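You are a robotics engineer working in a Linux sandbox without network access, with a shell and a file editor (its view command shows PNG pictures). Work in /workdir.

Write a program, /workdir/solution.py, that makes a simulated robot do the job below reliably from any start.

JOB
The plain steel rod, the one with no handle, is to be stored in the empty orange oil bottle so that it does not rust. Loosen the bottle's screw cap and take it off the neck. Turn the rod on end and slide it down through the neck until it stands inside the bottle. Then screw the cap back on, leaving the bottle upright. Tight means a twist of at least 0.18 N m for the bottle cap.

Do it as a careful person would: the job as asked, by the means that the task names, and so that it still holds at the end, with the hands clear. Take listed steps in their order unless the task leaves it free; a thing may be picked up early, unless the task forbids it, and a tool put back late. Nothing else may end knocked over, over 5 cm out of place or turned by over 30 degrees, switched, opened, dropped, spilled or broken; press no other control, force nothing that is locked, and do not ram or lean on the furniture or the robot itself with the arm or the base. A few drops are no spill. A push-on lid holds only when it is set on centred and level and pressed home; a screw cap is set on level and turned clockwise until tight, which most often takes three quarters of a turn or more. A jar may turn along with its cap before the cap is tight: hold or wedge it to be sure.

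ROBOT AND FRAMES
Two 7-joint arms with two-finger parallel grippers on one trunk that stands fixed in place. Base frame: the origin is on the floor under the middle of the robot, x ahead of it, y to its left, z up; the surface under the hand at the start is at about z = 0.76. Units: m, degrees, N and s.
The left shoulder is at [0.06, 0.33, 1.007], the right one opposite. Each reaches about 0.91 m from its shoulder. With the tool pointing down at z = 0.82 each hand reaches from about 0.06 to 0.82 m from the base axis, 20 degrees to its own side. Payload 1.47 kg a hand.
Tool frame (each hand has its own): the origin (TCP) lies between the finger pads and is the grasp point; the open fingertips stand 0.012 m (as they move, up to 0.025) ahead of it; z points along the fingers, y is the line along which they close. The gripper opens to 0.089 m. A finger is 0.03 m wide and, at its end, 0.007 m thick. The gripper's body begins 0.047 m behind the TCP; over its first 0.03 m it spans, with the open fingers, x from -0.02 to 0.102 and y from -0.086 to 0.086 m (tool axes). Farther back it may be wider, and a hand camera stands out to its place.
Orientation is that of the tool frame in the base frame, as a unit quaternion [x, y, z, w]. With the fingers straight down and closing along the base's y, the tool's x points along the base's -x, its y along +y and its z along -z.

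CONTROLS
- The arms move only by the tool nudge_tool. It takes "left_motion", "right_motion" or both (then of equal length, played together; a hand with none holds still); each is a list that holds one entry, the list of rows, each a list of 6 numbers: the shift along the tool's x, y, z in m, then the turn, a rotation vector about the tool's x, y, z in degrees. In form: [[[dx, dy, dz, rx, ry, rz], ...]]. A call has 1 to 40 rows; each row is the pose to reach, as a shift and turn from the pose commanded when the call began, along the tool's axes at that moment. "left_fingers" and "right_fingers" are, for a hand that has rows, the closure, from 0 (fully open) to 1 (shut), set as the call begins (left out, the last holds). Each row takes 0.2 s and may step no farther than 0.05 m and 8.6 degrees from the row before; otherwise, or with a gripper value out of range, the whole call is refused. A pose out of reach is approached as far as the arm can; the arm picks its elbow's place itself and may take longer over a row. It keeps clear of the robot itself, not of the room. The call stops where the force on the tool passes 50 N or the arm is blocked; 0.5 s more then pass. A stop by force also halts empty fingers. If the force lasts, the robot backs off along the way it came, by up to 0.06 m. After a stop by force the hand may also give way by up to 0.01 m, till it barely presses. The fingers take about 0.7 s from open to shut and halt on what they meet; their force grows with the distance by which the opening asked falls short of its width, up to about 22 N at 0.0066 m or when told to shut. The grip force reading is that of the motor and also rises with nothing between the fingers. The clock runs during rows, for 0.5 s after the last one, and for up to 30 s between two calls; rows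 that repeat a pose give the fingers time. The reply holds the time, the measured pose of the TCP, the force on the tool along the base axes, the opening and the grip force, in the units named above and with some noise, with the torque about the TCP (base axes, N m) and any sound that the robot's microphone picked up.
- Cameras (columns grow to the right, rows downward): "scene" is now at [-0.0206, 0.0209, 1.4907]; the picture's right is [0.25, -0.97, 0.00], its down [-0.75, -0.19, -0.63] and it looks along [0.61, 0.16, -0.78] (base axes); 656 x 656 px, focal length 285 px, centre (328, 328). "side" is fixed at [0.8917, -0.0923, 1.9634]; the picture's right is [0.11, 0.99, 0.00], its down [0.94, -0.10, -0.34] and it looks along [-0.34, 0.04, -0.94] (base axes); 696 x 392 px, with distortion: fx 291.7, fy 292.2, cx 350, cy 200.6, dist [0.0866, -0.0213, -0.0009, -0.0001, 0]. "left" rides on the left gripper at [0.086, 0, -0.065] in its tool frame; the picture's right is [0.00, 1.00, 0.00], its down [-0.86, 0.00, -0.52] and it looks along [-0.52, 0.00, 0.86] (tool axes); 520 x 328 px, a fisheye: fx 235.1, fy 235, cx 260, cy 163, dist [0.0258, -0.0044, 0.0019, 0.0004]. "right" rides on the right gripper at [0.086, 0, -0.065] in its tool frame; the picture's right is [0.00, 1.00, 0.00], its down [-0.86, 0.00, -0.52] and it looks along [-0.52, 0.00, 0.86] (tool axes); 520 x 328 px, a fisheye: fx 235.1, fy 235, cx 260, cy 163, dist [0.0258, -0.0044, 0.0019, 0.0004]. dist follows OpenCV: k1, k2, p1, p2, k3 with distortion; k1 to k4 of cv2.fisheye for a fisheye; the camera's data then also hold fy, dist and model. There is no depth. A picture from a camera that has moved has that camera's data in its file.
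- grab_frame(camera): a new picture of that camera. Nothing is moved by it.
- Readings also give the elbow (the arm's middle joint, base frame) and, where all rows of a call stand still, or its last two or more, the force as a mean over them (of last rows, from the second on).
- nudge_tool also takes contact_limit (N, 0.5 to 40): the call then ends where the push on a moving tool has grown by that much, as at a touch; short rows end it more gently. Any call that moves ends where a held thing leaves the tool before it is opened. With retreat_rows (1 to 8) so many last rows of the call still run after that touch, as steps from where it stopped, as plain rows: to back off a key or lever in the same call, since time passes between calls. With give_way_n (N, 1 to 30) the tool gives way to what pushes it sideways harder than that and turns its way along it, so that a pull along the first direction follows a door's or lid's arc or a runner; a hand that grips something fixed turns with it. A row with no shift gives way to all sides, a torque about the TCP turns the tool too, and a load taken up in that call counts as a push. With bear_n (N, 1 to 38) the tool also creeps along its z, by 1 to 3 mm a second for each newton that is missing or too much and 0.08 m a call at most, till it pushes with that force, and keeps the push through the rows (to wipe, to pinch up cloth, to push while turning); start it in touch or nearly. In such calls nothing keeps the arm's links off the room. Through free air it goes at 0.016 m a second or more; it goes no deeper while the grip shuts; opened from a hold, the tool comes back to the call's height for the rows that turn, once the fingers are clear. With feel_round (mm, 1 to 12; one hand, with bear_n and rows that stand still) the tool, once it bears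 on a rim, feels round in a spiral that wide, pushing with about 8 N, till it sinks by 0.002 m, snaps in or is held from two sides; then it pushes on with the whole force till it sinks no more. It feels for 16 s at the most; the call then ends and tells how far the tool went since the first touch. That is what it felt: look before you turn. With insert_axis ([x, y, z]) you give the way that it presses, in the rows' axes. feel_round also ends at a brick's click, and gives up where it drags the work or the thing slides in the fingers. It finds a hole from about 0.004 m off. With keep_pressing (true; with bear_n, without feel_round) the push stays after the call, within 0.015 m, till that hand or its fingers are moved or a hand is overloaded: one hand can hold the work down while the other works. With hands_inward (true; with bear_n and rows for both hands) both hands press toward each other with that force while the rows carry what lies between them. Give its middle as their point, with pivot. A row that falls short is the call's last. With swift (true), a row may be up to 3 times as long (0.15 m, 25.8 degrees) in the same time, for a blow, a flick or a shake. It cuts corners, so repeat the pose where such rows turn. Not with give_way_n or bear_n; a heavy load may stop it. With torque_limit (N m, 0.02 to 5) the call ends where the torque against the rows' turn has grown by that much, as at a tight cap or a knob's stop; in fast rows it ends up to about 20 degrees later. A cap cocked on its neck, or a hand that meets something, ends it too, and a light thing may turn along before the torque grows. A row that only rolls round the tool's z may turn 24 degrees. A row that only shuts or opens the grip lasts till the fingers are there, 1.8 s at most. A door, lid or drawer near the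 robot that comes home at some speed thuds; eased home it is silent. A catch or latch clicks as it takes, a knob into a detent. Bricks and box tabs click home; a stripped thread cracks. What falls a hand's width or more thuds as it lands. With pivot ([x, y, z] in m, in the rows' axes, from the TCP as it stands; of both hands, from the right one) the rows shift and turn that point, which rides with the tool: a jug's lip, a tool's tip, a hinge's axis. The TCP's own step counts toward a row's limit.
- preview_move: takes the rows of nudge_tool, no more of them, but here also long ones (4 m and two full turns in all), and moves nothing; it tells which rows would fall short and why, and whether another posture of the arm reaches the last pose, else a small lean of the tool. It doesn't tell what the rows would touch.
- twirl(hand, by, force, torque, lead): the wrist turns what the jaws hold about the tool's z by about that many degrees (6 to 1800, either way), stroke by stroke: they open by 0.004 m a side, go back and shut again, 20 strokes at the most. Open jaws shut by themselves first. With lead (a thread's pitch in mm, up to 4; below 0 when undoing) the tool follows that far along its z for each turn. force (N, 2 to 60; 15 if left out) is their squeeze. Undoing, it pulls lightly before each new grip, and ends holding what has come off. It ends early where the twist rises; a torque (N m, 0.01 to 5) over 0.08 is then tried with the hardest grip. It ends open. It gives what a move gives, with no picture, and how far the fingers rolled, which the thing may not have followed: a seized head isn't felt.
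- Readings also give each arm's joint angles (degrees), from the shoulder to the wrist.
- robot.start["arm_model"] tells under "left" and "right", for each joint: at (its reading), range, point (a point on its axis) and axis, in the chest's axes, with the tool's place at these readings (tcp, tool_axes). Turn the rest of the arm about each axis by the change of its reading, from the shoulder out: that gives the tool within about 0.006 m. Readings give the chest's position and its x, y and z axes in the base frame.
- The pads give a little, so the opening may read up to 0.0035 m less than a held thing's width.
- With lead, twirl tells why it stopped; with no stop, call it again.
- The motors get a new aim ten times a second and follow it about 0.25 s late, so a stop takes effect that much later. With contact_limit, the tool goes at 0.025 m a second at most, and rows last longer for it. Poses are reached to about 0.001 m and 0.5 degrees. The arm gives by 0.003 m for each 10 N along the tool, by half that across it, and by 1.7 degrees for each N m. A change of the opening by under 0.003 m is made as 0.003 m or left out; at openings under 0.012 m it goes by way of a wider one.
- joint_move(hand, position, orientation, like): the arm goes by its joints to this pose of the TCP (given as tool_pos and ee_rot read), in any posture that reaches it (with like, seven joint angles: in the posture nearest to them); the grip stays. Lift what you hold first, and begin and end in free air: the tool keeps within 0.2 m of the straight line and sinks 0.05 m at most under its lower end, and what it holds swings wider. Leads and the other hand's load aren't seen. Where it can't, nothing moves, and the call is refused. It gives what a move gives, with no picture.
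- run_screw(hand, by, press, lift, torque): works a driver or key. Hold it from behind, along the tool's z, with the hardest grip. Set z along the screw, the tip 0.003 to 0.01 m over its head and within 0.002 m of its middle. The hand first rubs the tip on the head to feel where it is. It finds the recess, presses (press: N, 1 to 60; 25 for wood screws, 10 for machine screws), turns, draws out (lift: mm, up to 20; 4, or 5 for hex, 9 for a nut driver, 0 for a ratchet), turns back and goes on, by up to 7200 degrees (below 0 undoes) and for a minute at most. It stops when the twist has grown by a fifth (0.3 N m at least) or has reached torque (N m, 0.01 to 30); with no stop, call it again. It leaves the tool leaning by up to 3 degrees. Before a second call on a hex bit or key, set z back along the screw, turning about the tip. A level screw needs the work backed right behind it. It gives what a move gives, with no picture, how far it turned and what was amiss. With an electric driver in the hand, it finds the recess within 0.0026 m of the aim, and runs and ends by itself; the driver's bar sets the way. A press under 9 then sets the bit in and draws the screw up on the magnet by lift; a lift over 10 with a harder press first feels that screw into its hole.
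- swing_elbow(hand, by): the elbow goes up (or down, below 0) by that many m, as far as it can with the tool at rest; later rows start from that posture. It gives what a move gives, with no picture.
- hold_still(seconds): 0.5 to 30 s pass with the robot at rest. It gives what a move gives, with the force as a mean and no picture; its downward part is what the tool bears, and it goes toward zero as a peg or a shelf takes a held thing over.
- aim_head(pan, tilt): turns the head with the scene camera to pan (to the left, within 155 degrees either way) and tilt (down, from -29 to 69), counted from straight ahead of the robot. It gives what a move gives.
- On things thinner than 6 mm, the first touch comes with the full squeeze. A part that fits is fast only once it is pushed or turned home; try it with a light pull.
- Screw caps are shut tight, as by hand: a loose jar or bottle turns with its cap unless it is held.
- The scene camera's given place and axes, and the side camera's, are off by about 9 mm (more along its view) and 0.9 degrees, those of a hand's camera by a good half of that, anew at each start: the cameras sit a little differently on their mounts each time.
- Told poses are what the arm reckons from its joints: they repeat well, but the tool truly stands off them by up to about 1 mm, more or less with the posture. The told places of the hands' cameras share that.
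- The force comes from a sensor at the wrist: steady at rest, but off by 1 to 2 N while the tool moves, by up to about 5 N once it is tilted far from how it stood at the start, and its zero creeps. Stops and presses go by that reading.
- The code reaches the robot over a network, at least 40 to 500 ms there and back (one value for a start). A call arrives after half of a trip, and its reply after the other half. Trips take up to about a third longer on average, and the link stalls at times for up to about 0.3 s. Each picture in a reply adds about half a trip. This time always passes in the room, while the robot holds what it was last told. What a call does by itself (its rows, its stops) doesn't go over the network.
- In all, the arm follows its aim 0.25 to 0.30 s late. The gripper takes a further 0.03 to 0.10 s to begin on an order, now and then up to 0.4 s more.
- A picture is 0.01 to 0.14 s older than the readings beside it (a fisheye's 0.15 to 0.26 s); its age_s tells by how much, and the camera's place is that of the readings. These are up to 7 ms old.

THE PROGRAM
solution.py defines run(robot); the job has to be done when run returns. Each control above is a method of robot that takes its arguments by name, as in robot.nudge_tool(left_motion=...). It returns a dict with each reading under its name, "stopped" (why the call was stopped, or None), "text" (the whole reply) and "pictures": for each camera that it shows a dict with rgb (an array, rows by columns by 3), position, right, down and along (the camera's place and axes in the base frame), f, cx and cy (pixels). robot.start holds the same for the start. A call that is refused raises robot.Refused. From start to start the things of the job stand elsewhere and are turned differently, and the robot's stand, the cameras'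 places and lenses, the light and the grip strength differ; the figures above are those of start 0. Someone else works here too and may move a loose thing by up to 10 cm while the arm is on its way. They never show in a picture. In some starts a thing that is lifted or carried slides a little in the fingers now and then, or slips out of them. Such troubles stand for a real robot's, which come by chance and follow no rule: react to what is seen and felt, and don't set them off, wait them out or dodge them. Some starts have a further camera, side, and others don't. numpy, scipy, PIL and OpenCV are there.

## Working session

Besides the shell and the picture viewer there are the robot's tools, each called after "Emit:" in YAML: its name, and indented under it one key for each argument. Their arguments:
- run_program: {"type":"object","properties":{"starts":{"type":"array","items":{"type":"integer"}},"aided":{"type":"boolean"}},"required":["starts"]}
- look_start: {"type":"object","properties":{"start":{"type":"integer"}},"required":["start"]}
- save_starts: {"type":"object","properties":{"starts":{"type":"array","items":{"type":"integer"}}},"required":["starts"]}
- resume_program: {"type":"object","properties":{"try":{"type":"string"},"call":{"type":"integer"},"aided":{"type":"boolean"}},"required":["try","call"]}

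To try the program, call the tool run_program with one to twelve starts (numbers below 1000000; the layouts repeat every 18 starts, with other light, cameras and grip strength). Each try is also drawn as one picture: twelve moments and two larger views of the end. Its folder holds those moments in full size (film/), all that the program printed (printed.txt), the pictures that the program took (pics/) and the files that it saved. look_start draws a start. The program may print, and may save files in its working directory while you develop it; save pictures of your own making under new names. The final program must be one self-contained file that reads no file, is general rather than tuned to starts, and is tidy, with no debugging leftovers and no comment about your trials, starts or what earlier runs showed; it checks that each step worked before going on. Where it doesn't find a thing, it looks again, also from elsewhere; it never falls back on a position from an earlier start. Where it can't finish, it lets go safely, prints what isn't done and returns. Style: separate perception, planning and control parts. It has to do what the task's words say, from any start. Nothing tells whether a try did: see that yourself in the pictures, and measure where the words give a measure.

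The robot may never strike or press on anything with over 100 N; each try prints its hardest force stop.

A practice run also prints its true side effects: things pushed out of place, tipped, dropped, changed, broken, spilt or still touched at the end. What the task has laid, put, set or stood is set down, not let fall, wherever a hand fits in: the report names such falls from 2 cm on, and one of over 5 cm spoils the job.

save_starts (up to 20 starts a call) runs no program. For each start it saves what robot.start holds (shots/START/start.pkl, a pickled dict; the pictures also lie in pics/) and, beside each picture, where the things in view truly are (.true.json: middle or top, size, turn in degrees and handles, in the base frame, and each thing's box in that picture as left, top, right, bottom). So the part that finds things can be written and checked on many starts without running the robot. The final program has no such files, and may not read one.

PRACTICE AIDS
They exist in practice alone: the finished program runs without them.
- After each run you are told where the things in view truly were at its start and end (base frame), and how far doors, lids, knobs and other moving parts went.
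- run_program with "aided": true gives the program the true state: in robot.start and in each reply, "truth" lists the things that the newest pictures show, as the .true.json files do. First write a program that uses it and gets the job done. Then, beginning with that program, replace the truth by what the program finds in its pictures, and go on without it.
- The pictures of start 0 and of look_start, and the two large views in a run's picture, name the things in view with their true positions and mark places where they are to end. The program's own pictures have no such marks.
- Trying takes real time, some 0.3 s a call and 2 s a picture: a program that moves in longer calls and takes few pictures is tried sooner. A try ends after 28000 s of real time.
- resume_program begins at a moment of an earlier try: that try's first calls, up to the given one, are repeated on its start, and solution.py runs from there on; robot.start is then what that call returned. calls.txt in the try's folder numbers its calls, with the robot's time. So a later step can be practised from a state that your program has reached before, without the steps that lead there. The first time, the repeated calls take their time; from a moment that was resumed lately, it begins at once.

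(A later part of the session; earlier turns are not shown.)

```bash
cd /workdir; for s in 229 231 228; do echo == $s; sed "s/| cap {[^}]*}//" runs/036_start$s/log.txt | awk '/TEST/{p=1} p{print} /close_bottle/{exit}' | grep "find_rod: at\|FAIL\|shift_aside\|refind_bottle\|shut left" | uniq -s18 -w30 | cut -c1-170 | head -24; done
```

```text
== 229
[275] FAIL in store_rod TEST dropped in  rod {'centre': [0.28, 0.132, 0.85], 'yaw': 66.0, 'tilt': 95, 'foot_top_z': [0.764, 0.937], 'seen': 275.0}
[299]      #146 refind_bottle: at [0.279 0.142] h114 err [ 0.5 -1. ] -0.7 | again 0.97 
[448]      #216 find_rod: at [[0.55, 0.55], [0.55, 0.723]] err along 570.9 across -41.4 turn 24.0 | score 0.51 ends 1.36 widths 6.8 10.0 
[459]      #220 find_rod: at [[0.541, 0.618], [0.714, 0.618]] err along 585.2 across -119.6 turn -66.0 | score 0.62 ends 0.80 widths 10.0 10.6 
[478]      #225 find_rod: at [[0.542, 0.592], [0.542, 0.765]] err along 605.4 across -17.3 turn 24.2 | score 0.60 ends 0.84 widths 7.5 11.7 
[495]      #230 find_rod: at [[0.523, 0.608], [0.696, 0.608]] err along 568.9 across -107.7 turn -65.8 | score 0.70 ends 0.96 widths 9.3 9.6 
[504]      #234 find_rod: at [[0.675, 0.521], [0.675, 0.694]] err along 595.1 across -167.7 turn 24.0 | score 0.58 ends 1.14 widths 6.9 12.6 
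[504] FAIL in reach_over_rod the rod can't be made out  rod {'centre': [0.28, 0.132, 0.85], 'yaw': 66.0, 'tilt': 95, 'foot_top_z': [0.764, 0.937], 'seen': 503.8}
[529]      #247 refind_bottle: at [0.28  0.142] h114 err [ 0.7 -1. ] -0.8 | again 0.98 
[625] FAIL in search_rod the rod is not seen on the bench  rod {'centre': [0.28, 0.132, 0.85], 'yaw': 66.0, 'tilt': 95, 'foot_top_z': [0.764, 0.937], 'seen': 625.3}
[632]      #297 refind_bottle: at [0.28  0.142] h114 err [ 0.6 -0.9] -0.8 | again 0.99 
[632]      #297 shift_aside: [ 0.12 -0.12  0.  ] | 
[638]      #301 refind_bottle: at [0.28  0.141] h114 err [ 0.5 -2. ] -0.5 | again 0.93 
[643]      shut left 0.0276 27.7
[656]      #313 refind_bottle: at [0.4   0.021] h115 err [ 0.4 -1.6] 0.2 | again 0.96 
[656] FAIL in account_for_rod the rod was not seen, so the bottle has been moved aside  rod {'centre': [0.404, 0.01, 0.85], 'yaw': 89.0, 'tilt': 97, 'foot_top_z': [0.764,
[682]      #328 refind_bottle: at [0.401 0.022] h114 err [ 0.6 -1.1] -0.7 | again 0.96 
[705]      #339 find_rod: at [[0.551, 0.771], [0.55, 0.598]] err along 677.0 across -134.7 turn -179.5 | score 0.54 ends 0.92 widths 8.3 5.6 
[716]      #343 find_rod: at [[0.59, 0.607], [0.763, 0.608]] err along 602.3 across -261.8 turn -88.8 | score 0.60 ends 0.62 widths 8.6 9.4 
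[765]      #357 find_rod: at [[0.71, 0.567], [0.709, 0.74]] err along 648.7 across -294.4 turn 1.5 | score 0.54 ends 1.15 widths 8.3 10.8 
[768] FAIL in reach_over_rod the left hand has no free way  rod {'centre': [0.404, 0.01, 0.85], 'yaw': 89.0, 'tilt': 97, 'foot_top_z': [0.764, 0.937], 'seen': 767.9}
[793]      #369 refind_bottle: at [0.401 0.022] h114 err [ 0.6 -1.2] -0.7 | again 0.98 
[882] FAIL in search_rod the rod is not seen on the bench  rod {'centre': [0.404, 0.01, 0.85], 'yaw': 89.0, 'tilt': 97, 'foot_top_z': [0.764, 0.937], 'seen': 882.0}
== 231
[265] FAIL in store_rod TEST leaned  rod {'centre': [0.386, -0.068, 0.841], 'yaw': -94.0, 'tilt': 66, 'foot_top_z': [0.759, 0.922], 'seen': 265.0}
[288]      #125 refind_bottle: at [0.389 0.028] h87 err [ 0.5 -0.2] -0.1 | again 0.94 
[416]      #193 find_rod: at [[0.659, 0.657], [0.655, 0.484]] err along -656.3 across 226.0 turn 2.5 | score 0.54 ends 0.89 widths 7.1 6.2 
[428]      #198 find_rod: at [[0.833, 0.57], [0.66, 0.57]] err along -661.2 across 314.8 turn -86.0 | score 0.67 ends 0.35 widths 12.0 11.6 
[444]      #206 refind_bottle: at [0.389 0.028] h87 err [ 0.4 -0.3] -0.1 | again 0.95 
[444]      #206 shift_aside: [0. 0. 0.] | 
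[444] FAIL in make_room it lies where the hand can't get at it  rod {'centre': [0.386, -0.068, 0.841], 'yaw': -94.0, 'tilt': 66, 'foot_top_z': [0.759, 0.922], 'seen': 444
[466]      #217 refind_bottle: at [0.389 0.027] h87 err [ 0.3 -0.7] -0.0 | again 0.94 
[550] FAIL in search_rod the rod is not seen on the bench  rod {'centre': [0.386, -0.068, 0.841], 'yaw': -94.0, 'tilt': 66, 'foot_top_z': [0.759, 0.922], 'seen': 549.5}
[558]      #257 refind_bottle: at [0.389 0.028] h87 err [ 0.3 -0.1] 0.0 | again 0.96 
[558]      #257 shift_aside: [ 0.12 -0.12  0.  ] | 
[564]      #261 refind_bottle: at [0.389 0.027] h87 err [ 0.4 -0.7] -0.2 | again 0.82 
[570]      shut left 0.0268 25.7
[582]      #272 refind_bottle: at [ 0.507 -0.092] h88 err [ 1.5 -0.4] -0.5 | again 0.90 
[582] FAIL in account_for_rod the rod was not seen, so the bottle has been moved aside  rod {'centre': [0.53, -0.157, 0.765], 'yaw': -145.0, 'tilt': 179, 'foot_top_z': [0
[610]      #286 refind_bottle: at [ 0.508 -0.092] h88 err [ 1.7 -0.1] -0.0 | again 0.94 
[683]      #320 find_rod: at [[0.567, -0.13], [0.425, -0.229]] err along 40.9 across -1.1 turn -0.3 | score 0.52 ends 0.72 widths 10.3 9.8 
[694]      #324 find_rod: at [[0.594, -0.112], [0.452, -0.211]] err along 8.6 across -0.4 turn -0.3 | score 0.52 ends 1.00 widths 12.7 10.9 
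[716]      #333 refind_bottle: at [ 0.508 -0.092] h88 err [1.6 0.2] -0.1 | again 0.94 
[716]      #333 shift_aside: [-0.09  0.08  0.  ] | 
[721]      #337 refind_bottle: at [ 0.508 -0.092] h88 err [1.9 0.4] -0.1 | again 0.93 
[727]      shut left 0.028 26.1
[738]      #348 refind_bottle: at [ 0.418 -0.011] h88 err [0.7 0.1] -0.3 | again 0.99 
[738] FAIL in choose_rod_grip the rod lay where it could not be taken  rod {'centre': [0.53, -0.157, 0.765], 'yaw': -145.0, 'tilt': 179, 'foot_top_z': [0.759, 0.771], 'se
== 228
[282] FAIL in store_rod TEST leaned  rod {'centre': [0.395, -0.008, 0.841], 'yaw': -41.0, 'tilt': 67, 'foot_top_z': [0.759, 0.922], 'seen': 282.4}
[308]      #139 refind_bottle: at [0.321 0.053] h-40 err [-0.5 -1. ] -0.4 | again 0.89 
[444] FAIL in search_rod the rod is not seen on the bench  rod {'centre': [0.395, -0.008, 0.841], 'yaw': -41.0, 'tilt': 67, 'foot_top_z': [0.759, 0.922], 'seen': 444.5}
[454]      #211 refind_bottle: at [0.321 0.054] h-39 err [-0.6 -0.4] 0.8 | again 0.94 
[454]      #211 shift_aside: [0.12 0.09 0.  ] | 
[459]      #215 refind_bottle: at [0.321 0.054] h-39 err [-0.6 -0.3] 1.1 | again 0.93 
[465]      shut left 0.0273 28.3
[476]      #225 refind_bottle: at [0.427 0.139] h-36 err [-0.2 -0.8] 0.2 | again 0.86 
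[476] FAIL in account_for_rod the rod was not seen, so the bottle has been moved aside  rod {'centre': [0.453, 0.037, 0.765], 'yaw': -118.0, 'tilt': 45, 'foot_top_z': [0.
[500]      #237 refind_bottle: at [0.427 0.139] h-36 err [ 0.2 -0.6] -0.1 | again 0.91 
[514]      #245 find_rod: at [[0.492, 0.112], [0.412, -0.041]] err along 2.1 across -0.5 turn 0.5 | score 0.71 ends 0.92 widths 13.5 10.7 
[533]      #250 find_rod: at [[0.493, 0.114], [0.413, -0.039]] err along -0.4 across -0.3 turn 0.5 | score 0.74 ends 2.07 widths 12.9 9.3 
[537]      #253 find_rod: at [[0.416, -0.031], [0.491, 0.125]] err along -8.8 across -4.2 turn -177.5 | score 0.54 ends 0.97 widths 7.4 12.3 
[578]      #262 refind_bottle: at [0.427 0.139] h-36 err [ 0.1 -0.6] 0.4 | again 1.00 
```

```bash
cd /workdir && wc -l src/*.py && cat build.sh
```

```text
  149 src/a_head.py
  130 src/b1_view.py
  234 src/b2_outline.py
  134 src/b4_rod.py
   31 src/b5_bench.py
  241 src/c_plan.py
  147 src/c_reach.py
  207 src/d_control.py
  143 src/d_scout.py
  448 src/e_job.py
 1864 total
#!/bin/bash
# build.sh dev [extra.py] | final
cd /workdir
if [ "$1" = final ]; then for f in src/*.py; do grep -v "if DEBUG" $f | python3 -c "import sys;print(sys.stdin.read().strip(chr(10))+chr(10)*2)"; done | python3 -c "import sys;print(sys.stdin.read().strip())" > solution.py
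else (cat src/a_head.py; echo "DEBUG=True"; cat src/[b-e]*.py; cat $2 /dev/null; cat dev/wrap.py) > solution.py; fi
python3 -c "import ast;ast.parse(open('/workdir/solution.py').read())" && python3 -c "exec(open('/workdir/solution.py').read())" && wc -l solution.py
```

```bash
cd /workdir && cat src/e_job.py
```

```text
# ----------------------------------------------------------------------------------------------------------------
# Control: the job
# ----------------------------------------------------------------------------------------------------------------

TIGHT_TORQUE = 0.3          # N m, well over what counts as tight and within what the fingers can pass on
STROKE = 110.0              # degrees by which the cap is turned in one grip
TOP_OPENING = 0.06
ROD_OPENING = 0.03


class Job:
    """The job's steps. Each begins by looking how things stand, so that it can be tried again after a mishap."""

    def __init__(self, robot):
        self.world = World(rod_spot=WORK_AREA - [0.02, 0.2, 0.0])
        self.body = Body(robot, self.world)
        self.scout = Scout(self.body, self.world)
        self.left, self.right = self.body.hands
        self.own_shift, self.own_turn = np.zeros(3), 0.0    # by which the robot has moved the bottle
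        self.tight_height = None                            # of the cap's top before it was loosened
        self.blocked = []                                   # grips on the rod that the fingers could not get to

    # The steps.

    def open_bottle(self):
        if self.is_capped():
            self.hold_bottle()
            self.tight_height = self.tight_height or cap_height(self.right.look(), self.world.bottle)
            self.take_cap_off()
            self.release_bottle()
            if self.is_capped():
                raise Failure("the cap is still on the neck")

    def store_rod(self):
        if self.world.rod_inside:
            return
        before, known = self.scout.watch_neck(), self.world.bottle
        try:
            hand = self.take_rod()
        except NotFound:
            self.account_for_rod()
            return
        self.body.travel(hand, insertions(hand.arm, known), "bottle", low_ways)
        if not any(self.lower_rod(hand, self.aim_rod(hand, known, before), before) for _ in range(3)):
            raise Failure("the rod did not go into the mouth")

    def close_bottle(self):
        self.body.clear_hands()
        if self.is_capped():
            self.hold_bottle()
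        else:
            cap = self.ready_cap()
            self.hold_bottle()
            try:
                self.take_cap(cap, cap_carries(cap, self.world.bottle))
            except NoWay:
                self.take_cap(cap, [path[:2] for path in cap_carries(cap, self.world.bottle)])
            self.seat_cap()
        self.tighten_cap()
        self.release_bottle()

    def put_bottle_back(self):
        if np.linalg.norm(self.own_shift) > 0.01 or abs(self.own_turn) > 10:
            self.scout.measure_bottle()
            self.move_bottle(-self.own_shift, -self.own_turn)

    def let_go(self):
        """Set down what the hands carry, open them and draw them back."""
        world, left = self.world, self.left
        left.call("hold_still", seconds=2.0)
        if left.load is CAP_LOAD:
            world.cap_spot = on_table(left.position)
            if left.holds(CAP_WIDTHS):
                left.glide([backed(left.pose, 0.03)], 0.01)
                self.set_cap_down()
        for hand in self.body.hands:
            if hand.load is ROD_LOAD:
                world.rod_spot = on_table(hand.position + hand.axes @ np.mean(ROD_LOAD, 0)[:3])
                if hand.holds(ROD_WIDTHS):
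                    self.lay_rod_down(hand)
                world.note_rod_gone(hand.pose[4])
        for hand in self.body.hands:
            hand.open(max(hand.opening + 0.015, ROD_OPENING))
            hand.glide([shifted(hand.pose, UP * 0.004), shifted(backed(hand.pose, 0.08), UP * 0.004)], 0.02)
        self.body.clear_hands()

    # The bottle.

    def is_capped(self):
        """Whether the cap is on the neck: by sight, and also by touch where that is not as expected."""
        view = self.scout.measure_bottle()
        if (find_mouth(view, self.world.bottle) is None) != self.world.capped:
            self.grip_top()
            self.world.capped = self.left.holds(CAP_WIDTHS)
            self.release_top()
        return self.world.capped

    def grip_top(self, shift=np.zeros(3), turn=0.0):
        """Grip the cap or the bare neck from above, in a posture that can then shift and turn so much."""
        left, world = self.left, self.world
        grips = [top_grip(world.bottle, heading) for heading in HEADINGS]
        left.open(TOP_OPENING)
        paths = [[backed(grip, 0.04), grip, turned(shifted(grip, shift), turn)] for grip in grips]
        path = self.body.travel(left, paths, "bottle")
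        self.scout.confirm_bottle(left.look())
        grip = top_grip(world.bottle, path[0][3])
        left.move(backed(grip, 0.035))
        if left.feel(grip, step=0.005):
            raise Failure("a finger met the top of the bottle")
        left.shut()
        if not left.holds(NECK_WIDTHS):
            raise Failure("the fingers missed the bottle's neck")

    def release_top(self):
        self.left.open(TOP_OPENING)
        self.left.move(backed(self.left.pose, 0.08))

    def move_bottle(self, shift, turn):
        """Lift the bottle by its top just off the table, shift and turn it, and set it down."""
        left = self.left
        self.grip_top(shift, turn)
        start = left.pose
        goal = turned(shifted(start, shift), turn)
        try:
            left.move(backed(start, 0.004), backed(goal, 0.004), step=0.015)
            left.feel(backed(goal, -0.001), 3)
        finally:
            self.own_shift += on_table(left.position) - on_table(start)
            self.own_turn += wrap(left.pose[3] - start[3])
        self.world.bottle = Bottle(self.world.bottle.foot + shift, self.world.bottle.heading + turn)
        self.release_top()
        self.scout.measure_bottle()

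    def make_room(self, points):
        """Move the bottle away from a thing that lies too close to it to be taken."""
        self.scout.measure_bottle()
        shift = shift_aside(self.world.bottle, self.world.bench, points, self.world.loose_points())
        if np.linalg.norm(shift) < 0.01:
            raise NoWay("it lies where the hand can't get at it")
        self.move_bottle(shift, 0.0)

    def hold_bottle(self):
        """Hold the bottle's body with the right hand, having turned the bottle to suit that hand if need be."""
        right, world = self.right, self.world
        right.open()
        turn = turn_for_hold(self.body.scene(right), world.bottle)
        if turn is None:
            self.make_room(world.bottle.foot[None] + 0.07 * unit(heading_of(world.bottle.foot - WORK_AREA)))
            raise NoWay("the bottle stood where the right hand could not get round it")
        if turn:
            self.move_bottle(np.zeros(3), turn)
        grip = side_grip(world.bottle)
        self.body.travel(right, [[backed(grip, 0.1), grip]], "bottle")
        for back in (0.045, 0.0):
            self.scout.confirm_bottle(right.look())
            right.move(backed(side_grip(world.bottle), back), step=0.012)
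        right.open(BODY_WIDTHS[1])
        right.shut()
        if not right.holds(BODY_WIDTHS):
            raise Failure("the fingers missed the bottle's body")

    def release_bottle(self):
        self.right.open()
        self.right.move(backed(self.right.pose, 0.1), step=0.02)

    # The cap.

    def take_cap_off(self):
        """Unscrew the cap of the held bottle, and set it on the bench."""
        left = self.left
        self.grip_top()
        left.call("twirl", hand=left.name, by=-900, lead=-3, force=20, torque=1.0)
        left.shut()
        self.world.cap_spot = self.world.bottle.foot
        if left.feel(backed(left.pose, 0.025), 6, 0.004) or not left.holds(CAP_WIDTHS):
            raise Failure("the cap did not come away")
        left.load, self.world.capped = CAP_LOAD, False
        left.move(backed(left.pose, 0.015), step=0.01)
        self.set_cap_down()

    def set_cap_down(self, pitch=90.0, headings=HEADINGS):
        """Set the held cap on a bare spot, with the hand at this pitch and one of these headings."""
        left, world = self.left, self.world
        spot = parking_spot(world.bottle, world.bench, world.rod)
        lows = [backed(pose(spot + UP * CAP_HEIGHT / 2, heading, pitch), CAP_AHEAD) for heading in headings]
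        _, low = self.body.travel(left, [[shifted(low, UP * 0.045), low] for low in lows], "table")
        left.feel(shifted(low, -UP * 0.005), 3, 0.004)
        left.open(TOP_OPENING)
        world.cap_spot = spot
        left.move(shifted(backed(left.pose, 0.05), UP * 0.02))

    def take_cap(self, cap, paths):
        """Pick up the loose cap along one of these paths, whose second pose is the grip."""
        left, world = self.left, self.world
        left.open(TOP_OPENING)
        grip = self.body.travel(left, paths, "table")[1]
        seen = find_cap(left.look(), world.cap_spot, 0.05, world.bottle)
        if seen is None or np.linalg.norm(seen.middle - cap.middle) > 0.008:
            raise Failure("the cap is not where it lay")
        grip = shifted(grip, on_table(seen.middle) - on_table(cap.middle))
        left.move(backed(grip, 0.035))
        if left.feel(grip, 3, 0.004) and np.linalg.norm(left.position - grip[:3]) > 0.005:
            raise Failure("a finger met something on its way round the cap")
        left.shut()
        if not left.holds(CAP_WIDTHS):
            raise Failure("the fingers missed the cap")
        left.load = CAP_LOAD
        left.move(shifted(left.pose, UP * 0.04), step=0.01)

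    def ready_cap(self):
        """Get the cap to stand upright on the bench, where it can be taken while the bottle is held. Gives it."""
        world = self.world
        for _ in range(6):
            cap = self.scout.measure_cap()
            if is_handy(cap, world.bottle):
                return cap
            away = heading_of(parking_spot(world.bottle, world.bench, world.rod) - world.bottle.foot)
            for paths, pitch, headings in cap_moves(cap, away):
                with suppress(NoWay):
                    self.take_cap(cap, paths)
                if self.left.load:
                    self.set_cap_down(pitch, headings)
                    break
            else:
                self.make_room(cap.middle[None])
        raise Failure("the cap can't be stood upright")

    def seat_cap(self):
        """Slip the held cap over the neck of the held bottle, and let it settle on its thread without a jolt."""
        left, world = self.left, self.world
        grips = [top_grip(world.bottle, heading) for heading in HEADINGS]
        path = self.body.travel(left, [[backed(grip, CAP_HOVER), grip] for grip in grips], "bottle")
        view = left.look()
        self.scout.confirm_bottle(view)
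        held, mouth = fit_held_cap(view, left.position, left.axes), find_mouth(view, world.bottle)
        if held is None or abs(held.middle[0]) > 0.007 or abs(held.top[0]) > 0.2:
            raise Failure("the cap sits askew in the fingers")
        if mouth is None:
            raise Failure("the bottle's mouth is not clear")
        seated = pose(mouth - UP * CAP_SEAT - left.axes @ held.middle, path[0][3])
        for spot in seat_search(seated):
            left.move(backed(spot, 0.019), step=0.01)
            left.feel(backed(spot, 0.005), 2.5, 0.0015)
            if not left.holds(CAP_WIDTHS):
                raise Failure("the cap has slipped out of the fingers")
            if left.position[2] < seated[2] + 0.008:
                world.capped = True
                self.release_top()
                return
        raise Failure("the cap did not go onto the neck")

    def tighten_cap(self):
        """Screw down the cap that sits on the held bottle, and see that it ends as low as it sat at first."""
        left = self.left
        self.grip_top(turn=-STROKE)
        start, rolls = left.pose, np.outer(np.linspace(4, STROKE, 27), [0, 0, 0, 0, 0, 1])
        for _ in range(3):
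            if left.nudge(rolls, bear_n=5, torque_limit=0.2)["stopped"]:
                break
            left.open(CAP_WIDTHS[1] + 0.008)
            left.move(start)
            left.shut()
        reply = left.call("twirl", hand=left.name, by=540, lead=3, force=20, torque=TIGHT_TORQUE)
        self.release_top()
        height = cap_height(self.right.look(), self.world.bottle)
        if height is None or abs(height - (self.tight_height or CAP_TOP)) > 0.0015:
            self.take_cap_off()
            raise Failure("the cap did not run down its thread")
        if "rose to the torque" not in reply["text"]:
            raise Failure("the cap did not come tight")

    # The rod.

    def choose_rod_grip(self):
        """The hand that is to take the rod, and the end by which; the left comes first only on its own side."""
        world = self.world
        on_left = world.rod_spot[1] > max(world.bottle.foot[1], 0.0) + 0.05
        for hand in (self.left, self.right) if on_left else (self.right, self.left):
            self.body.make_way(hand)
            hand.open(ROD_OPENING)
            end = best_rod_end(self.body.scene(hand), world.rod, self.blocked)
            if end is not None:
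                return hand, end
        self.make_room(world.rod.points)
        raise NoWay("the rod lay where it could not be taken")

    def reach_over_rod(self):
        """Bring a hand over the end by which to take the rod, and measure the rod. Gives that hand and end."""
        world = self.world
        self.scout.search_rod()
        for _ in range(4):
            rod = world.rod
            hand, end = self.choose_rod_grip()
            grip = rod_grip(rod, end)
            over = shifted(backed(grip, 0.12), -unit(grip[3]) * 0.055)
            self.body.travel(hand, [[over, backed(grip, 0.08), grip]], "table")
            seen = find_rod(hand.look(), world.rod_spot, 0.13)
            if seen is None:
                self.scout.search_rod()
                continue
            world.rod, world.rod_spot = seen, on_table(seen.ends.mean(0))
            if rod.is_near(seen, 0.03, 0.015):
                return hand, int(np.linalg.norm(seen.ends - rod.ends[end], axis=1).argmin())
        raise Failure("the rod can't be made out")

    def approach_rod(self):
        """Bring open fingers just over the rod's end, and see that it still lies there. Gives the hand and grip."""
        world, doubted = self.world, None
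        for _ in range(4):
            hand, end = self.reach_over_rod()
            grip = rod_grip(world.rod, end)
            hand.move(backed(grip, 0.08), backed(grip, 0.035))
            seen = find_rod(hand.look(), world.rod_spot, 0.04)
            if seen and world.rod.is_near(seen, 0.02, 0.008) or doubted and world.rod.is_near(doubted, 0.01, 0.006):
                return hand, grip
            doubted = world.rod
            hand.move(backed(grip, 0.12))
        raise Failure("the rod is not where it lay")

    def reach_round_lying_rod(self):
        """Put open fingers round the end of the lying rod, just off the bench. Gives the hand."""
        hand, grip = self.approach_rod()
        if hand.feel(backed(grip, -0.004), 3) and hand.position[2] > grip[2] + 0.004:
            self.blocked.append(grip[:3])
            raise Failure("a finger met something on its way round the rod")
        hand.move(backed(hand.pose, 0.0006))
        return hand

    def reach_round_standing_rod(self):
        """Put open fingers round the top of the rod if it stands on end. Gives the hand, or None."""
        hand = self.left if self.world.rod_spot[1] > self.world.bottle.foot[1] else self.right
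        foot = self.scout.search_standing_rod(hand)
        if foot is None:
            self.world.rod_may_stand = False
            return None
        hand.open(ROD_OPENING)
        if hand.feel(self.body.travel(hand, standing_grips(hand.arm, foot))[1], 3, 0.005):
            raise Failure("a finger met the top of the rod")
        return hand

    def take_rod(self):
        """Pick the rod up by one end. Gives the hand that holds it."""
        hand = self.world.rod_may_stand and self.reach_round_standing_rod() or self.reach_round_lying_rod()
        hand.shut()
        if not hand.holds(ROD_WIDTHS):
            raise Failure("the fingers missed the rod")
        hand.load = ROD_LOAD
        hand.move(shifted(hand.pose, UP * CARRY_HEIGHT), step=0.01)
        return hand

    def account_for_rod(self):
        """Deal with a rod that is not seen on the bench: it may lean on the bottle, or have dropped into it."""
        world = self.world
        if world.rod_may_lean:
            world.rod_may_lean = False
            self.make_room(np.linspace(world.rod_spot, world.bottle.foot, 5))
            raise Failure("the rod was not seen, so the bottle has been moved aside")
        if not world.rod_may_be_inside:
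            raise NotFound("the rod is not seen on the bench")
        print("The rod slipped over the mouth and is nowhere on the bench, so it is taken to have dropped in.")
        world.rod_inside = True

    def lay_rod_down(self, hand):
        """Lay the held rod back where it was taken from."""
        rod = self.world.rod
        grips = [rod_grip(rod, end) for end in (0, 1)]
        hand.glide([shifted(hand.pose, UP * 0.04)], 0.015)
        _, grip = self.body.travel(hand, [[backed(grip, 0.06), grip] for grip in grips], "table")
        hand.feel(backed(grip, -0.002), 3, 0.004)
        self.world.rod_spot = on_table(rod.ends.mean(0))

    def bottle_shift(self, view, before):
        """How far the head sees the bottle to have moved between two views."""
        now, then = (refind_bottle(one, self.world.bottle, False) for one in (view, before))
        if now is None or then is None:
            raise Failure("the head has lost sight of the bottle")
        return now.foot - then.foot

    def aim_rod(self, hand, known, before):
        """Bring the hanging rod in line with the mouth of the bottle as known before. Gives its downward direction."""
        world = self.world
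        for _ in range(7):
            view = View(self.body.head_picture(), before.mount)
            world.bottle = Bottle(known.foot + self.bottle_shift(view, before), known.heading)
            ahead = unit(hand.pose[3])
            hanging = find_hanging_rod(view, before, hand.position + hand.axes[:, 2] * ROD_AHEAD, ahead, ROD_HANG)
            if hanging is None or not hand.holds(ROD_WIDTHS):
                raise Failure("the rod is not seen hanging from the fingers")
            grip, down = hanging
            rim = world.bottle.foot + UP * RIM_HEIGHT
            miss = rim - grip - down * (rim[2] - grip[2]) / down[2]
            lean = np.degrees(np.arcsin(down @ ahead))
            if np.linalg.norm(miss) < 0.0025 and abs(lean) < 4:
                return down
            if abs(lean) < 4:
                hand.move(shifted(hand.pose, 0.8 * miss), step=0.015)
            else:
                hand.move(shifted(hand.pose, on_table(rim) - on_table(grip)) + [0, 0, 0, 0, lean], step=0.015)
        raise Failure("the rod can't be brought in line with the mouth")

    def lower_rod(self, hand, down, before):
        """Slide the rod down through the neck until the fingers are at the rim, and let it go.

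        Gives False, with the rod back where it hung, if it does not find the mouth.
        """
        world = self.world
        start = hand.pose
        depth = (TABLE + RIM_HEIGHT + FINGER_HALF_WIDTH + 0.0015 - start[2]) / down[2]
        aimed = View(self.body.head_picture(), before.mount)
        if (hand.feel(shifted(start, down * (depth - ROD_HANG + 0.045)), 3)
                or np.linalg.norm(self.bottle_shift(View(self.body.head_picture(), before.mount), aimed)) > 0.008):
            hand.move(start, step=0.01)
            return False
        hand.load, world.rod_inside = [], True
        hand.feel(shifted(start, down * depth), 3, 0.005)
        hand.open(ROD_OPENING)
        hand.move(shifted(hand.pose, UP * 0.02), shifted(backed(hand.pose, 0.08), UP * 0.03))
        return True


def persevere(robot, job, name, step, tries):
    """Do a step, letting go and beginning it anew after each mishap. Gives whether it was done."""
    searches = 2
    while tries and searches:
        try:
            step()
            return True
        except (Failure, robot.Refused) as trouble:
            print(f"While trying to {name}: {trouble}.")
            tries, searches = tries - 1, searches - isinstance(trouble, NotFound)
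        try:
            job.let_go()
        except (Failure, robot.Refused) as trouble:
            print(f"While letting go: {trouble}.")
    return False


def run(robot):
    job = Job(robot)
    steps = [("find the things", job.scout.survey, 2), ("take the cap off", job.open_bottle, 6),
             ("put the rod in", job.store_rod, 16), ("screw the cap back on", job.close_bottle, 10),
             ("put the bottle back as it stood", job.put_bottle_back, 3), ("clear the hands", job.body.clear_hands, 2)]
    for number, step in enumerate(steps):
        if not persevere(robot, job, *step):
            print("Not done:", "; ".join(name for name, _, _ in steps[number:]))
            return
    print("The rod is in the bottle, and the cap is tight.")
```

```bash
cd /workdir && cat src/a_head.py src/d_scout.py src/b5_bench.py
```

```text
"""Store the plain steel rod in the orange oil bottle.

The left hand works from above: it turns the bottle to where it can be held, takes the cap off and screws it
back on. The right hand works level: it holds the bottle, and it turns the rod on end and lowers it in.

A hand's pose is written (x, y, z, heading, pitch) in m and degrees, with the line of its fingers level:
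pitch 90 is straight down with the camera toward the heading, pitch 0 is level with the camera on top.
"""
from contextlib import suppress
from dataclasses import dataclass, replace
from itertools import combinations

import cv2
import numpy as np
from numpy.lib.stride_tricks import sliding_window_view
from scipy import ndimage
from scipy.optimize import least_squares
from scipy.spatial.transform import Rotation

UP = np.array([0.0, 0.0, 1.0])

# The robot and the bench (m).
TABLE = 0.76
FULL_OPENING = 0.0887
FINGER_HALF_WIDTH = 0.015
FINGERTIP = 0.025           # ahead of the TCP, with the fingers nearly shut
HEAD_PIVOT = np.array([-0.1, 0.0, 1.53])
HOME_POSTURE = (75, -45, -50, 120, -35, 95, -80)    # degrees, roughly
WORK_AREA = np.array([0.38, 0.0, TABLE])

# The things of the job (m); heights count from the table.
BODY_HALF = (0.062, 0.0375)
BODY_HEIGHT = 0.145
NECK_FOOT = 0.1896
RIM_HEIGHT = 0.2108
NECK_RADIUS = 0.0139
MOUTH_RADIUS = 0.0114
CAP_RADIUS = 0.0175
CAP_HEIGHT = 0.0196
CAP_TOP = 0.214
CAP_SEAT = 0.0038           # the middle of the cap under the rim, where its thread begins
ROD_LENGTH = 0.173
ROD_RADIUS = 0.0045

# How they are held (m).
HOLD_HEIGHT = 0.125         # of the right hand on the bottle
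HOLD_SHORT = 0.037          # its TCP stays this far short of the bottle's axis
CAP_GRIP = 0.007            # the left TCP over the cap's top
CAP_AHEAD = CAP_GRIP + CAP_HEIGHT / 2
CAP_HOVER = 0.06            # from so far over its seat, the hand's camera sees past the held cap to the mouth
ROD_BITE = 0.02             # how much of the rod's end lies between the fingers
ROD_AHEAD = 0.021           # where the held rod crosses the tool's z
ROD_HANG = FINGER_HALF_WIDTH + ROD_LENGTH - ROD_BITE
BODY_WIDTHS = (0.068, 0.079)
NECK_WIDTHS = (0.023, 0.038)
CAP_WIDTHS = (0.031, 0.038)
ROD_WIDTHS = (0.004, 0.013)


class Failure(Exception):
    """A step that could not be done."""


class NoWay(Failure):
    """A place that a hand can't get to."""


class NotFound(Failure):
    """A thing that a search of the whole bench did not find."""


def unit(heading):
    """The level unit vector with this heading."""
    a = np.radians(heading)
    return np.stack([np.cos(a), np.sin(a), np.zeros_like(a)], -1)


def heading_of(vector):
    return float(np.degrees(np.arctan2(vector[1], vector[0])))


def wrap(angle, period=360.0):
    return (angle + period / 2) % period - period / 2


def about_up(heading):
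    return Rotation.from_euler("z", heading, degrees=True).as_matrix()


def turn_up_to(direction):
    """The least turn that takes the z axis to this direction."""
    return Rotation.align_vectors([direction], [UP])[0].as_matrix()


def pose(position, heading, pitch=90.0):
    return np.array([*position, heading, pitch], float)


def on_table(point):
    return np.array([point[0], point[1], TABLE])


def shifted(hand_pose, by):
    return hand_pose + np.r_[by, 0.0, 0.0]


def tool_axes(hand_pose):
    """The tool's x, y and z axes as columns, for one pose or many."""
    ahead, pitch = unit(hand_pose[..., 3]), np.radians(hand_pose[..., 4])[..., None]
    z = ahead * np.cos(pitch) - UP * np.sin(pitch)
    x = ahead * np.sin(pitch) + UP * np.cos(pitch)
    return np.stack([x, np.cross(z, x), z], -1)


@dataclass
class Bottle:
    foot: np.ndarray    # the middle of its base
    heading: float      # of its long side

    def distance(self, points):
        """The level distance of points from its body."""
        local = np.abs((points - self.foot) @ about_up(self.heading))[..., :2] - BODY_HALF
        return np.linalg.norm(np.maximum(local, 0), axis=-1)

    def is_near(self, other, shift, turn):
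        """Whether the other stands within this shift and turn of this one."""
        return np.linalg.norm(other.foot - self.foot) <= shift and abs(wrap(other.heading - self.heading, 180)) <= turn


@dataclass
class Cap:
    middle: np.ndarray
    top: np.ndarray     # the outward normal of its closed end


@dataclass
class Rod:
    ends: np.ndarray    # of its axis, the thick one first

    @property
    def points(self):
        return np.linspace(*self.ends, 9)

    def is_near(self, other, along, across):
        """Whether the other's ends lie within these distances of this one's, whichever way round."""
        turn = about_up(heading_of(self.ends[0] - self.ends[1]))
        offsets = [np.abs((ends - self.ends) @ turn)[:, :2] for ends in (other.ends, other.ends[::-1])]
        return any((offset < [along, across]).all() for offset in offsets)


# ----------------------------------------------------------------------------------------------------------------
# Control: taking the cameras to the things
# ----------------------------------------------------------------------------------------------------------------

# Poses from which a hand's camera is calibrated: shift (ahead, outward, up) and outward turn from home, and pitch.
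CALIBRATION_POSES = ((-0.02, 0.0, -0.03, 0, 90), (-0.02, 0.0, -0.19, 0, 90), (0.02, -0.06, -0.03, -70, 110),
                     (0.02, -0.04, -0.01, 90, 70), (-0.02, -0.06, 0.0, 20, 65))
SEARCH_SPOTS = [on_table([x, y]) for x in (0.34, 0.5) for y in (-0.42, -0.2, 0.02, 0.24, 0.46)]


def spots_round(point):
    """Where to look for a thing that was last known at this point: there first, then ever farther off."""
    ring = [point + unit(heading) * 0.14 for heading in (90.0, 270.0, 0.0)]
    return [point, *ring, *sorted(SEARCH_SPOTS, key=lambda spot: np.linalg.norm(spot - point))]


class Scout:
    """Looks for the things, measures them, and keeps the world up to date."""

    def __init__(self, body, world):
        self.body, self.world = body, world
        self.left, self.right = body.hands

    def survey(self):
        """Find the bottle, calibrate the hands' cameras, and map the bench."""
        self.body.clear_hands()
        self.search_bottle()
        views = self.calibrate_camera(self.left) + self.calibrate_camera(self.right) + [self.search_rod()]
        self.world.bench = Bench(views + [self.measure_bottle()], self.world.bottle)

    def calibrate_camera(self, hand):
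        """Set the mount of the hand's camera. Gives the views taken for it."""
        home, side = self.body.home(hand), hand.arm.side
        for shift in ([0.0, 0.0, 0.0], [0.02, -0.05 * side, 0.0]):
            poses = [pose(home[:3] + shift + [ahead, side * outward, up], home[3] + side * turn, pitch)
                     for ahead, outward, up, turn, pitch in CALIBRATION_POSES]
            pictures = [view.picture for view in (self.body.look_from(hand, [one]) for one in poses) if view]
            mount = calibrate(pictures) if len(pictures) > 2 else None
            if mount is not None:
                hand.mount = mount
                break
        return [View(picture, hand.mount) for picture in pictures]

    def bottle_views(self):
        for aside in (0.0, 0.25, -0.25):
            self.body.aim_head(WORK_AREA + [0.0, aside, 0.1])
            yield View(self.body.head_picture())
        for hand in self.body.hands:
            side = hand.arm.side
            yield self.body.look_from(hand, [pose([0.36, 0.2 * side, TABLE + 0.36], 180 - 60 * side)])

    def search_bottle(self):
        """Find the bottle roughly, wherever it stands."""
        for view in self.bottle_views():
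            bottle = view and find_bottle(view, WORK_AREA, (0.25, 0.45), self.world.capped)
            if bottle:
                self.world.bottle = bottle
                return
        raise NotFound("the bottle is not seen standing on the bench")

    def measure_bottle(self):
        """Measure the bottle from straight above it. Gives that view."""
        world = self.world
        self.body.make_way(self.left)
        for height in (0.09, 0.09, 0.13, 0.09, 0.13):
            view = self.body.look_down(self.left, world.bottle.foot + UP * (CAP_TOP + height))
            seen = view and refind_bottle(view, world.bottle, world.capped)
            if seen is None:
                self.body.clear_hands()
                self.search_bottle()
                continue
            off, world.bottle = np.linalg.norm(seen.foot - world.bottle.foot), seen
            if off < 0.03:
                return view
        raise Failure("the bottle can't be made out from above")

    def confirm_bottle(self, view):
        """Make sure from this view that the bottle still stands where it did."""
        known = self.world.bottle
        seen = refind_bottle(view, known, self.world.capped)
        self.world.bottle = seen or known
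        if seen is None or not known.is_near(seen, 0.008, 6):
            raise Failure("the bottle is not where it stood")

    def watch_neck(self):
        """Fix the head on the open bottle's neck. Gives its view, aligned on the bottle, with both hands away."""
        self.measure_bottle()
        self.body.clear_hands()
        self.body.aim_head(self.world.bottle.foot + UP * RIM_HEIGHT)
        picture = self.body.head_picture()
        mount = align(picture, self.world.bottle)
        if mount is None:
            raise Failure("the head doesn't see the bottle where the hand did")
        return View(picture, mount)

    def search_rod(self):
        """Find the lying rod, wherever it is. Gives the view that shows it."""
        world = self.world
        for spot in spots_round(world.rod_spot):
            hand = self.left if spot[1] > 0.15 else self.right
            self.body.make_way(hand)
            view = self.body.look_from(hand, [pose(spot + UP * 0.29, heading) for heading in (150, 180, 210)])
            rod = view and find_rod(view, spot, 0.22)
            if rod:
                world.rod, world.rod_spot = rod, on_table(rod.ends.mean(0))
                return view
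        raise NotFound("the rod is not seen on the bench")

    def search_standing_rod(self, hand):
        """The foot of the rod if it has landed on end where this hand lost it, else None."""
        spot, headings = self.world.rod_spot, -hand.arm.side * np.array([45.0, 105.0, 165.0])
        poses = [pose(spot + 0.05 * unit(heading) + UP * 0.3, heading) for heading in headings]
        views = [self.body.look_from(hand, [one]) for one in poses]
        return find_standing_rod([view for view in views if view], spot, 0.05)

    def search_cap(self):
        """Find the loose cap roughly, wherever it is."""
        world = self.world
        for spot in spots_round(world.cap_spot):
            view = self.body.look_down(self.left, spot + UP * 0.27)
            cap = view and find_cap(view, spot, 0.35, world.bottle)
            if cap:
                return cap
        raise NotFound("the cap is not seen on the bench")

    def measure_cap(self):
        """The loose cap and how it lies, seen from nearby: if it lies on its side, along its axis."""
        cap = Cap(self.world.cap_spot + UP * CAP_HEIGHT / 2, UP)
        for _ in range(5):
            self.world.cap_spot = on_table(cap.middle)
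            on_side = abs(cap.top[2]) < 0.5
            headings = heading_of(cap.top) + np.array([0, 180]) if on_side else HEADINGS
            for height in (0.1, 0.24):
                poses = [backed(pose(cap.middle, heading, 105 if on_side else 90), height) for heading in headings]
                view = self.body.look_from(self.left, poses)
                seen = view and find_cap(view, self.world.cap_spot, 0.15, self.world.bottle)
                if seen:
                    break
            if seen and np.linalg.norm(seen.middle - cap.middle) < 0.02 and abs(seen.top @ cap.top) > 0.9:
                return seen
            cap = seen or self.search_cap()
        raise Failure("the cap can't be made out")


# ----------------------------------------------------------------------------------------------------------------
# Perception: the bench
# ----------------------------------------------------------------------------------------------------------------

class Bench:
    """Where the bench's top is bare, from several views. The bottle's own place counts as bare."""

    def __init__(self, views, bottle):
        self.step = 0.005
        self.grid = level_grid(WORK_AREA, (0.35, 0.7), self.step)
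        bare, seen = np.zeros((2, *self.grid.shape[:2]))
        for view in views:
            colours, shown = view.chart(self.grid)
            colours, rays = blur(colours, 0.7), self.grid - view.position
            shown &= -rays[..., 2] > 0.45 * np.linalg.norm(rays, axis=-1)
            shown &= sample(behind_bottle(view, bottle, True, 6), view.project(self.grid)) < 0.5
            tint = colours / (colours.sum(-1, keepdims=True) + 1)
            light = shown & pale(colours)
            bare += light & (np.abs(tint - np.median(tint[light], 0)).sum(-1) < 0.08)
            seen += shown
        bare = (bare > 0) & (bare >= 0.4 * seen) | (bottle.distance(self.grid) < 0.025)
        parts, _ = ndimage.label(bare)
        bare = parts == np.bincount(parts[bare]).argmax()
        self.rooms = ndimage.distance_transform_edt(np.pad(bare, 1))[1:-1, 1:-1] * self.step

    def room(self, points):
        """How far these points are from the bench's edge and from the other things on it."""
        cells = (np.atleast_2d(points) - self.grid[0, 0])[..., 1::-1] / self.step
        return ndimage.map_coordinates(self.rooms, np.moveaxis(cells, -1, 0), order=1)
```

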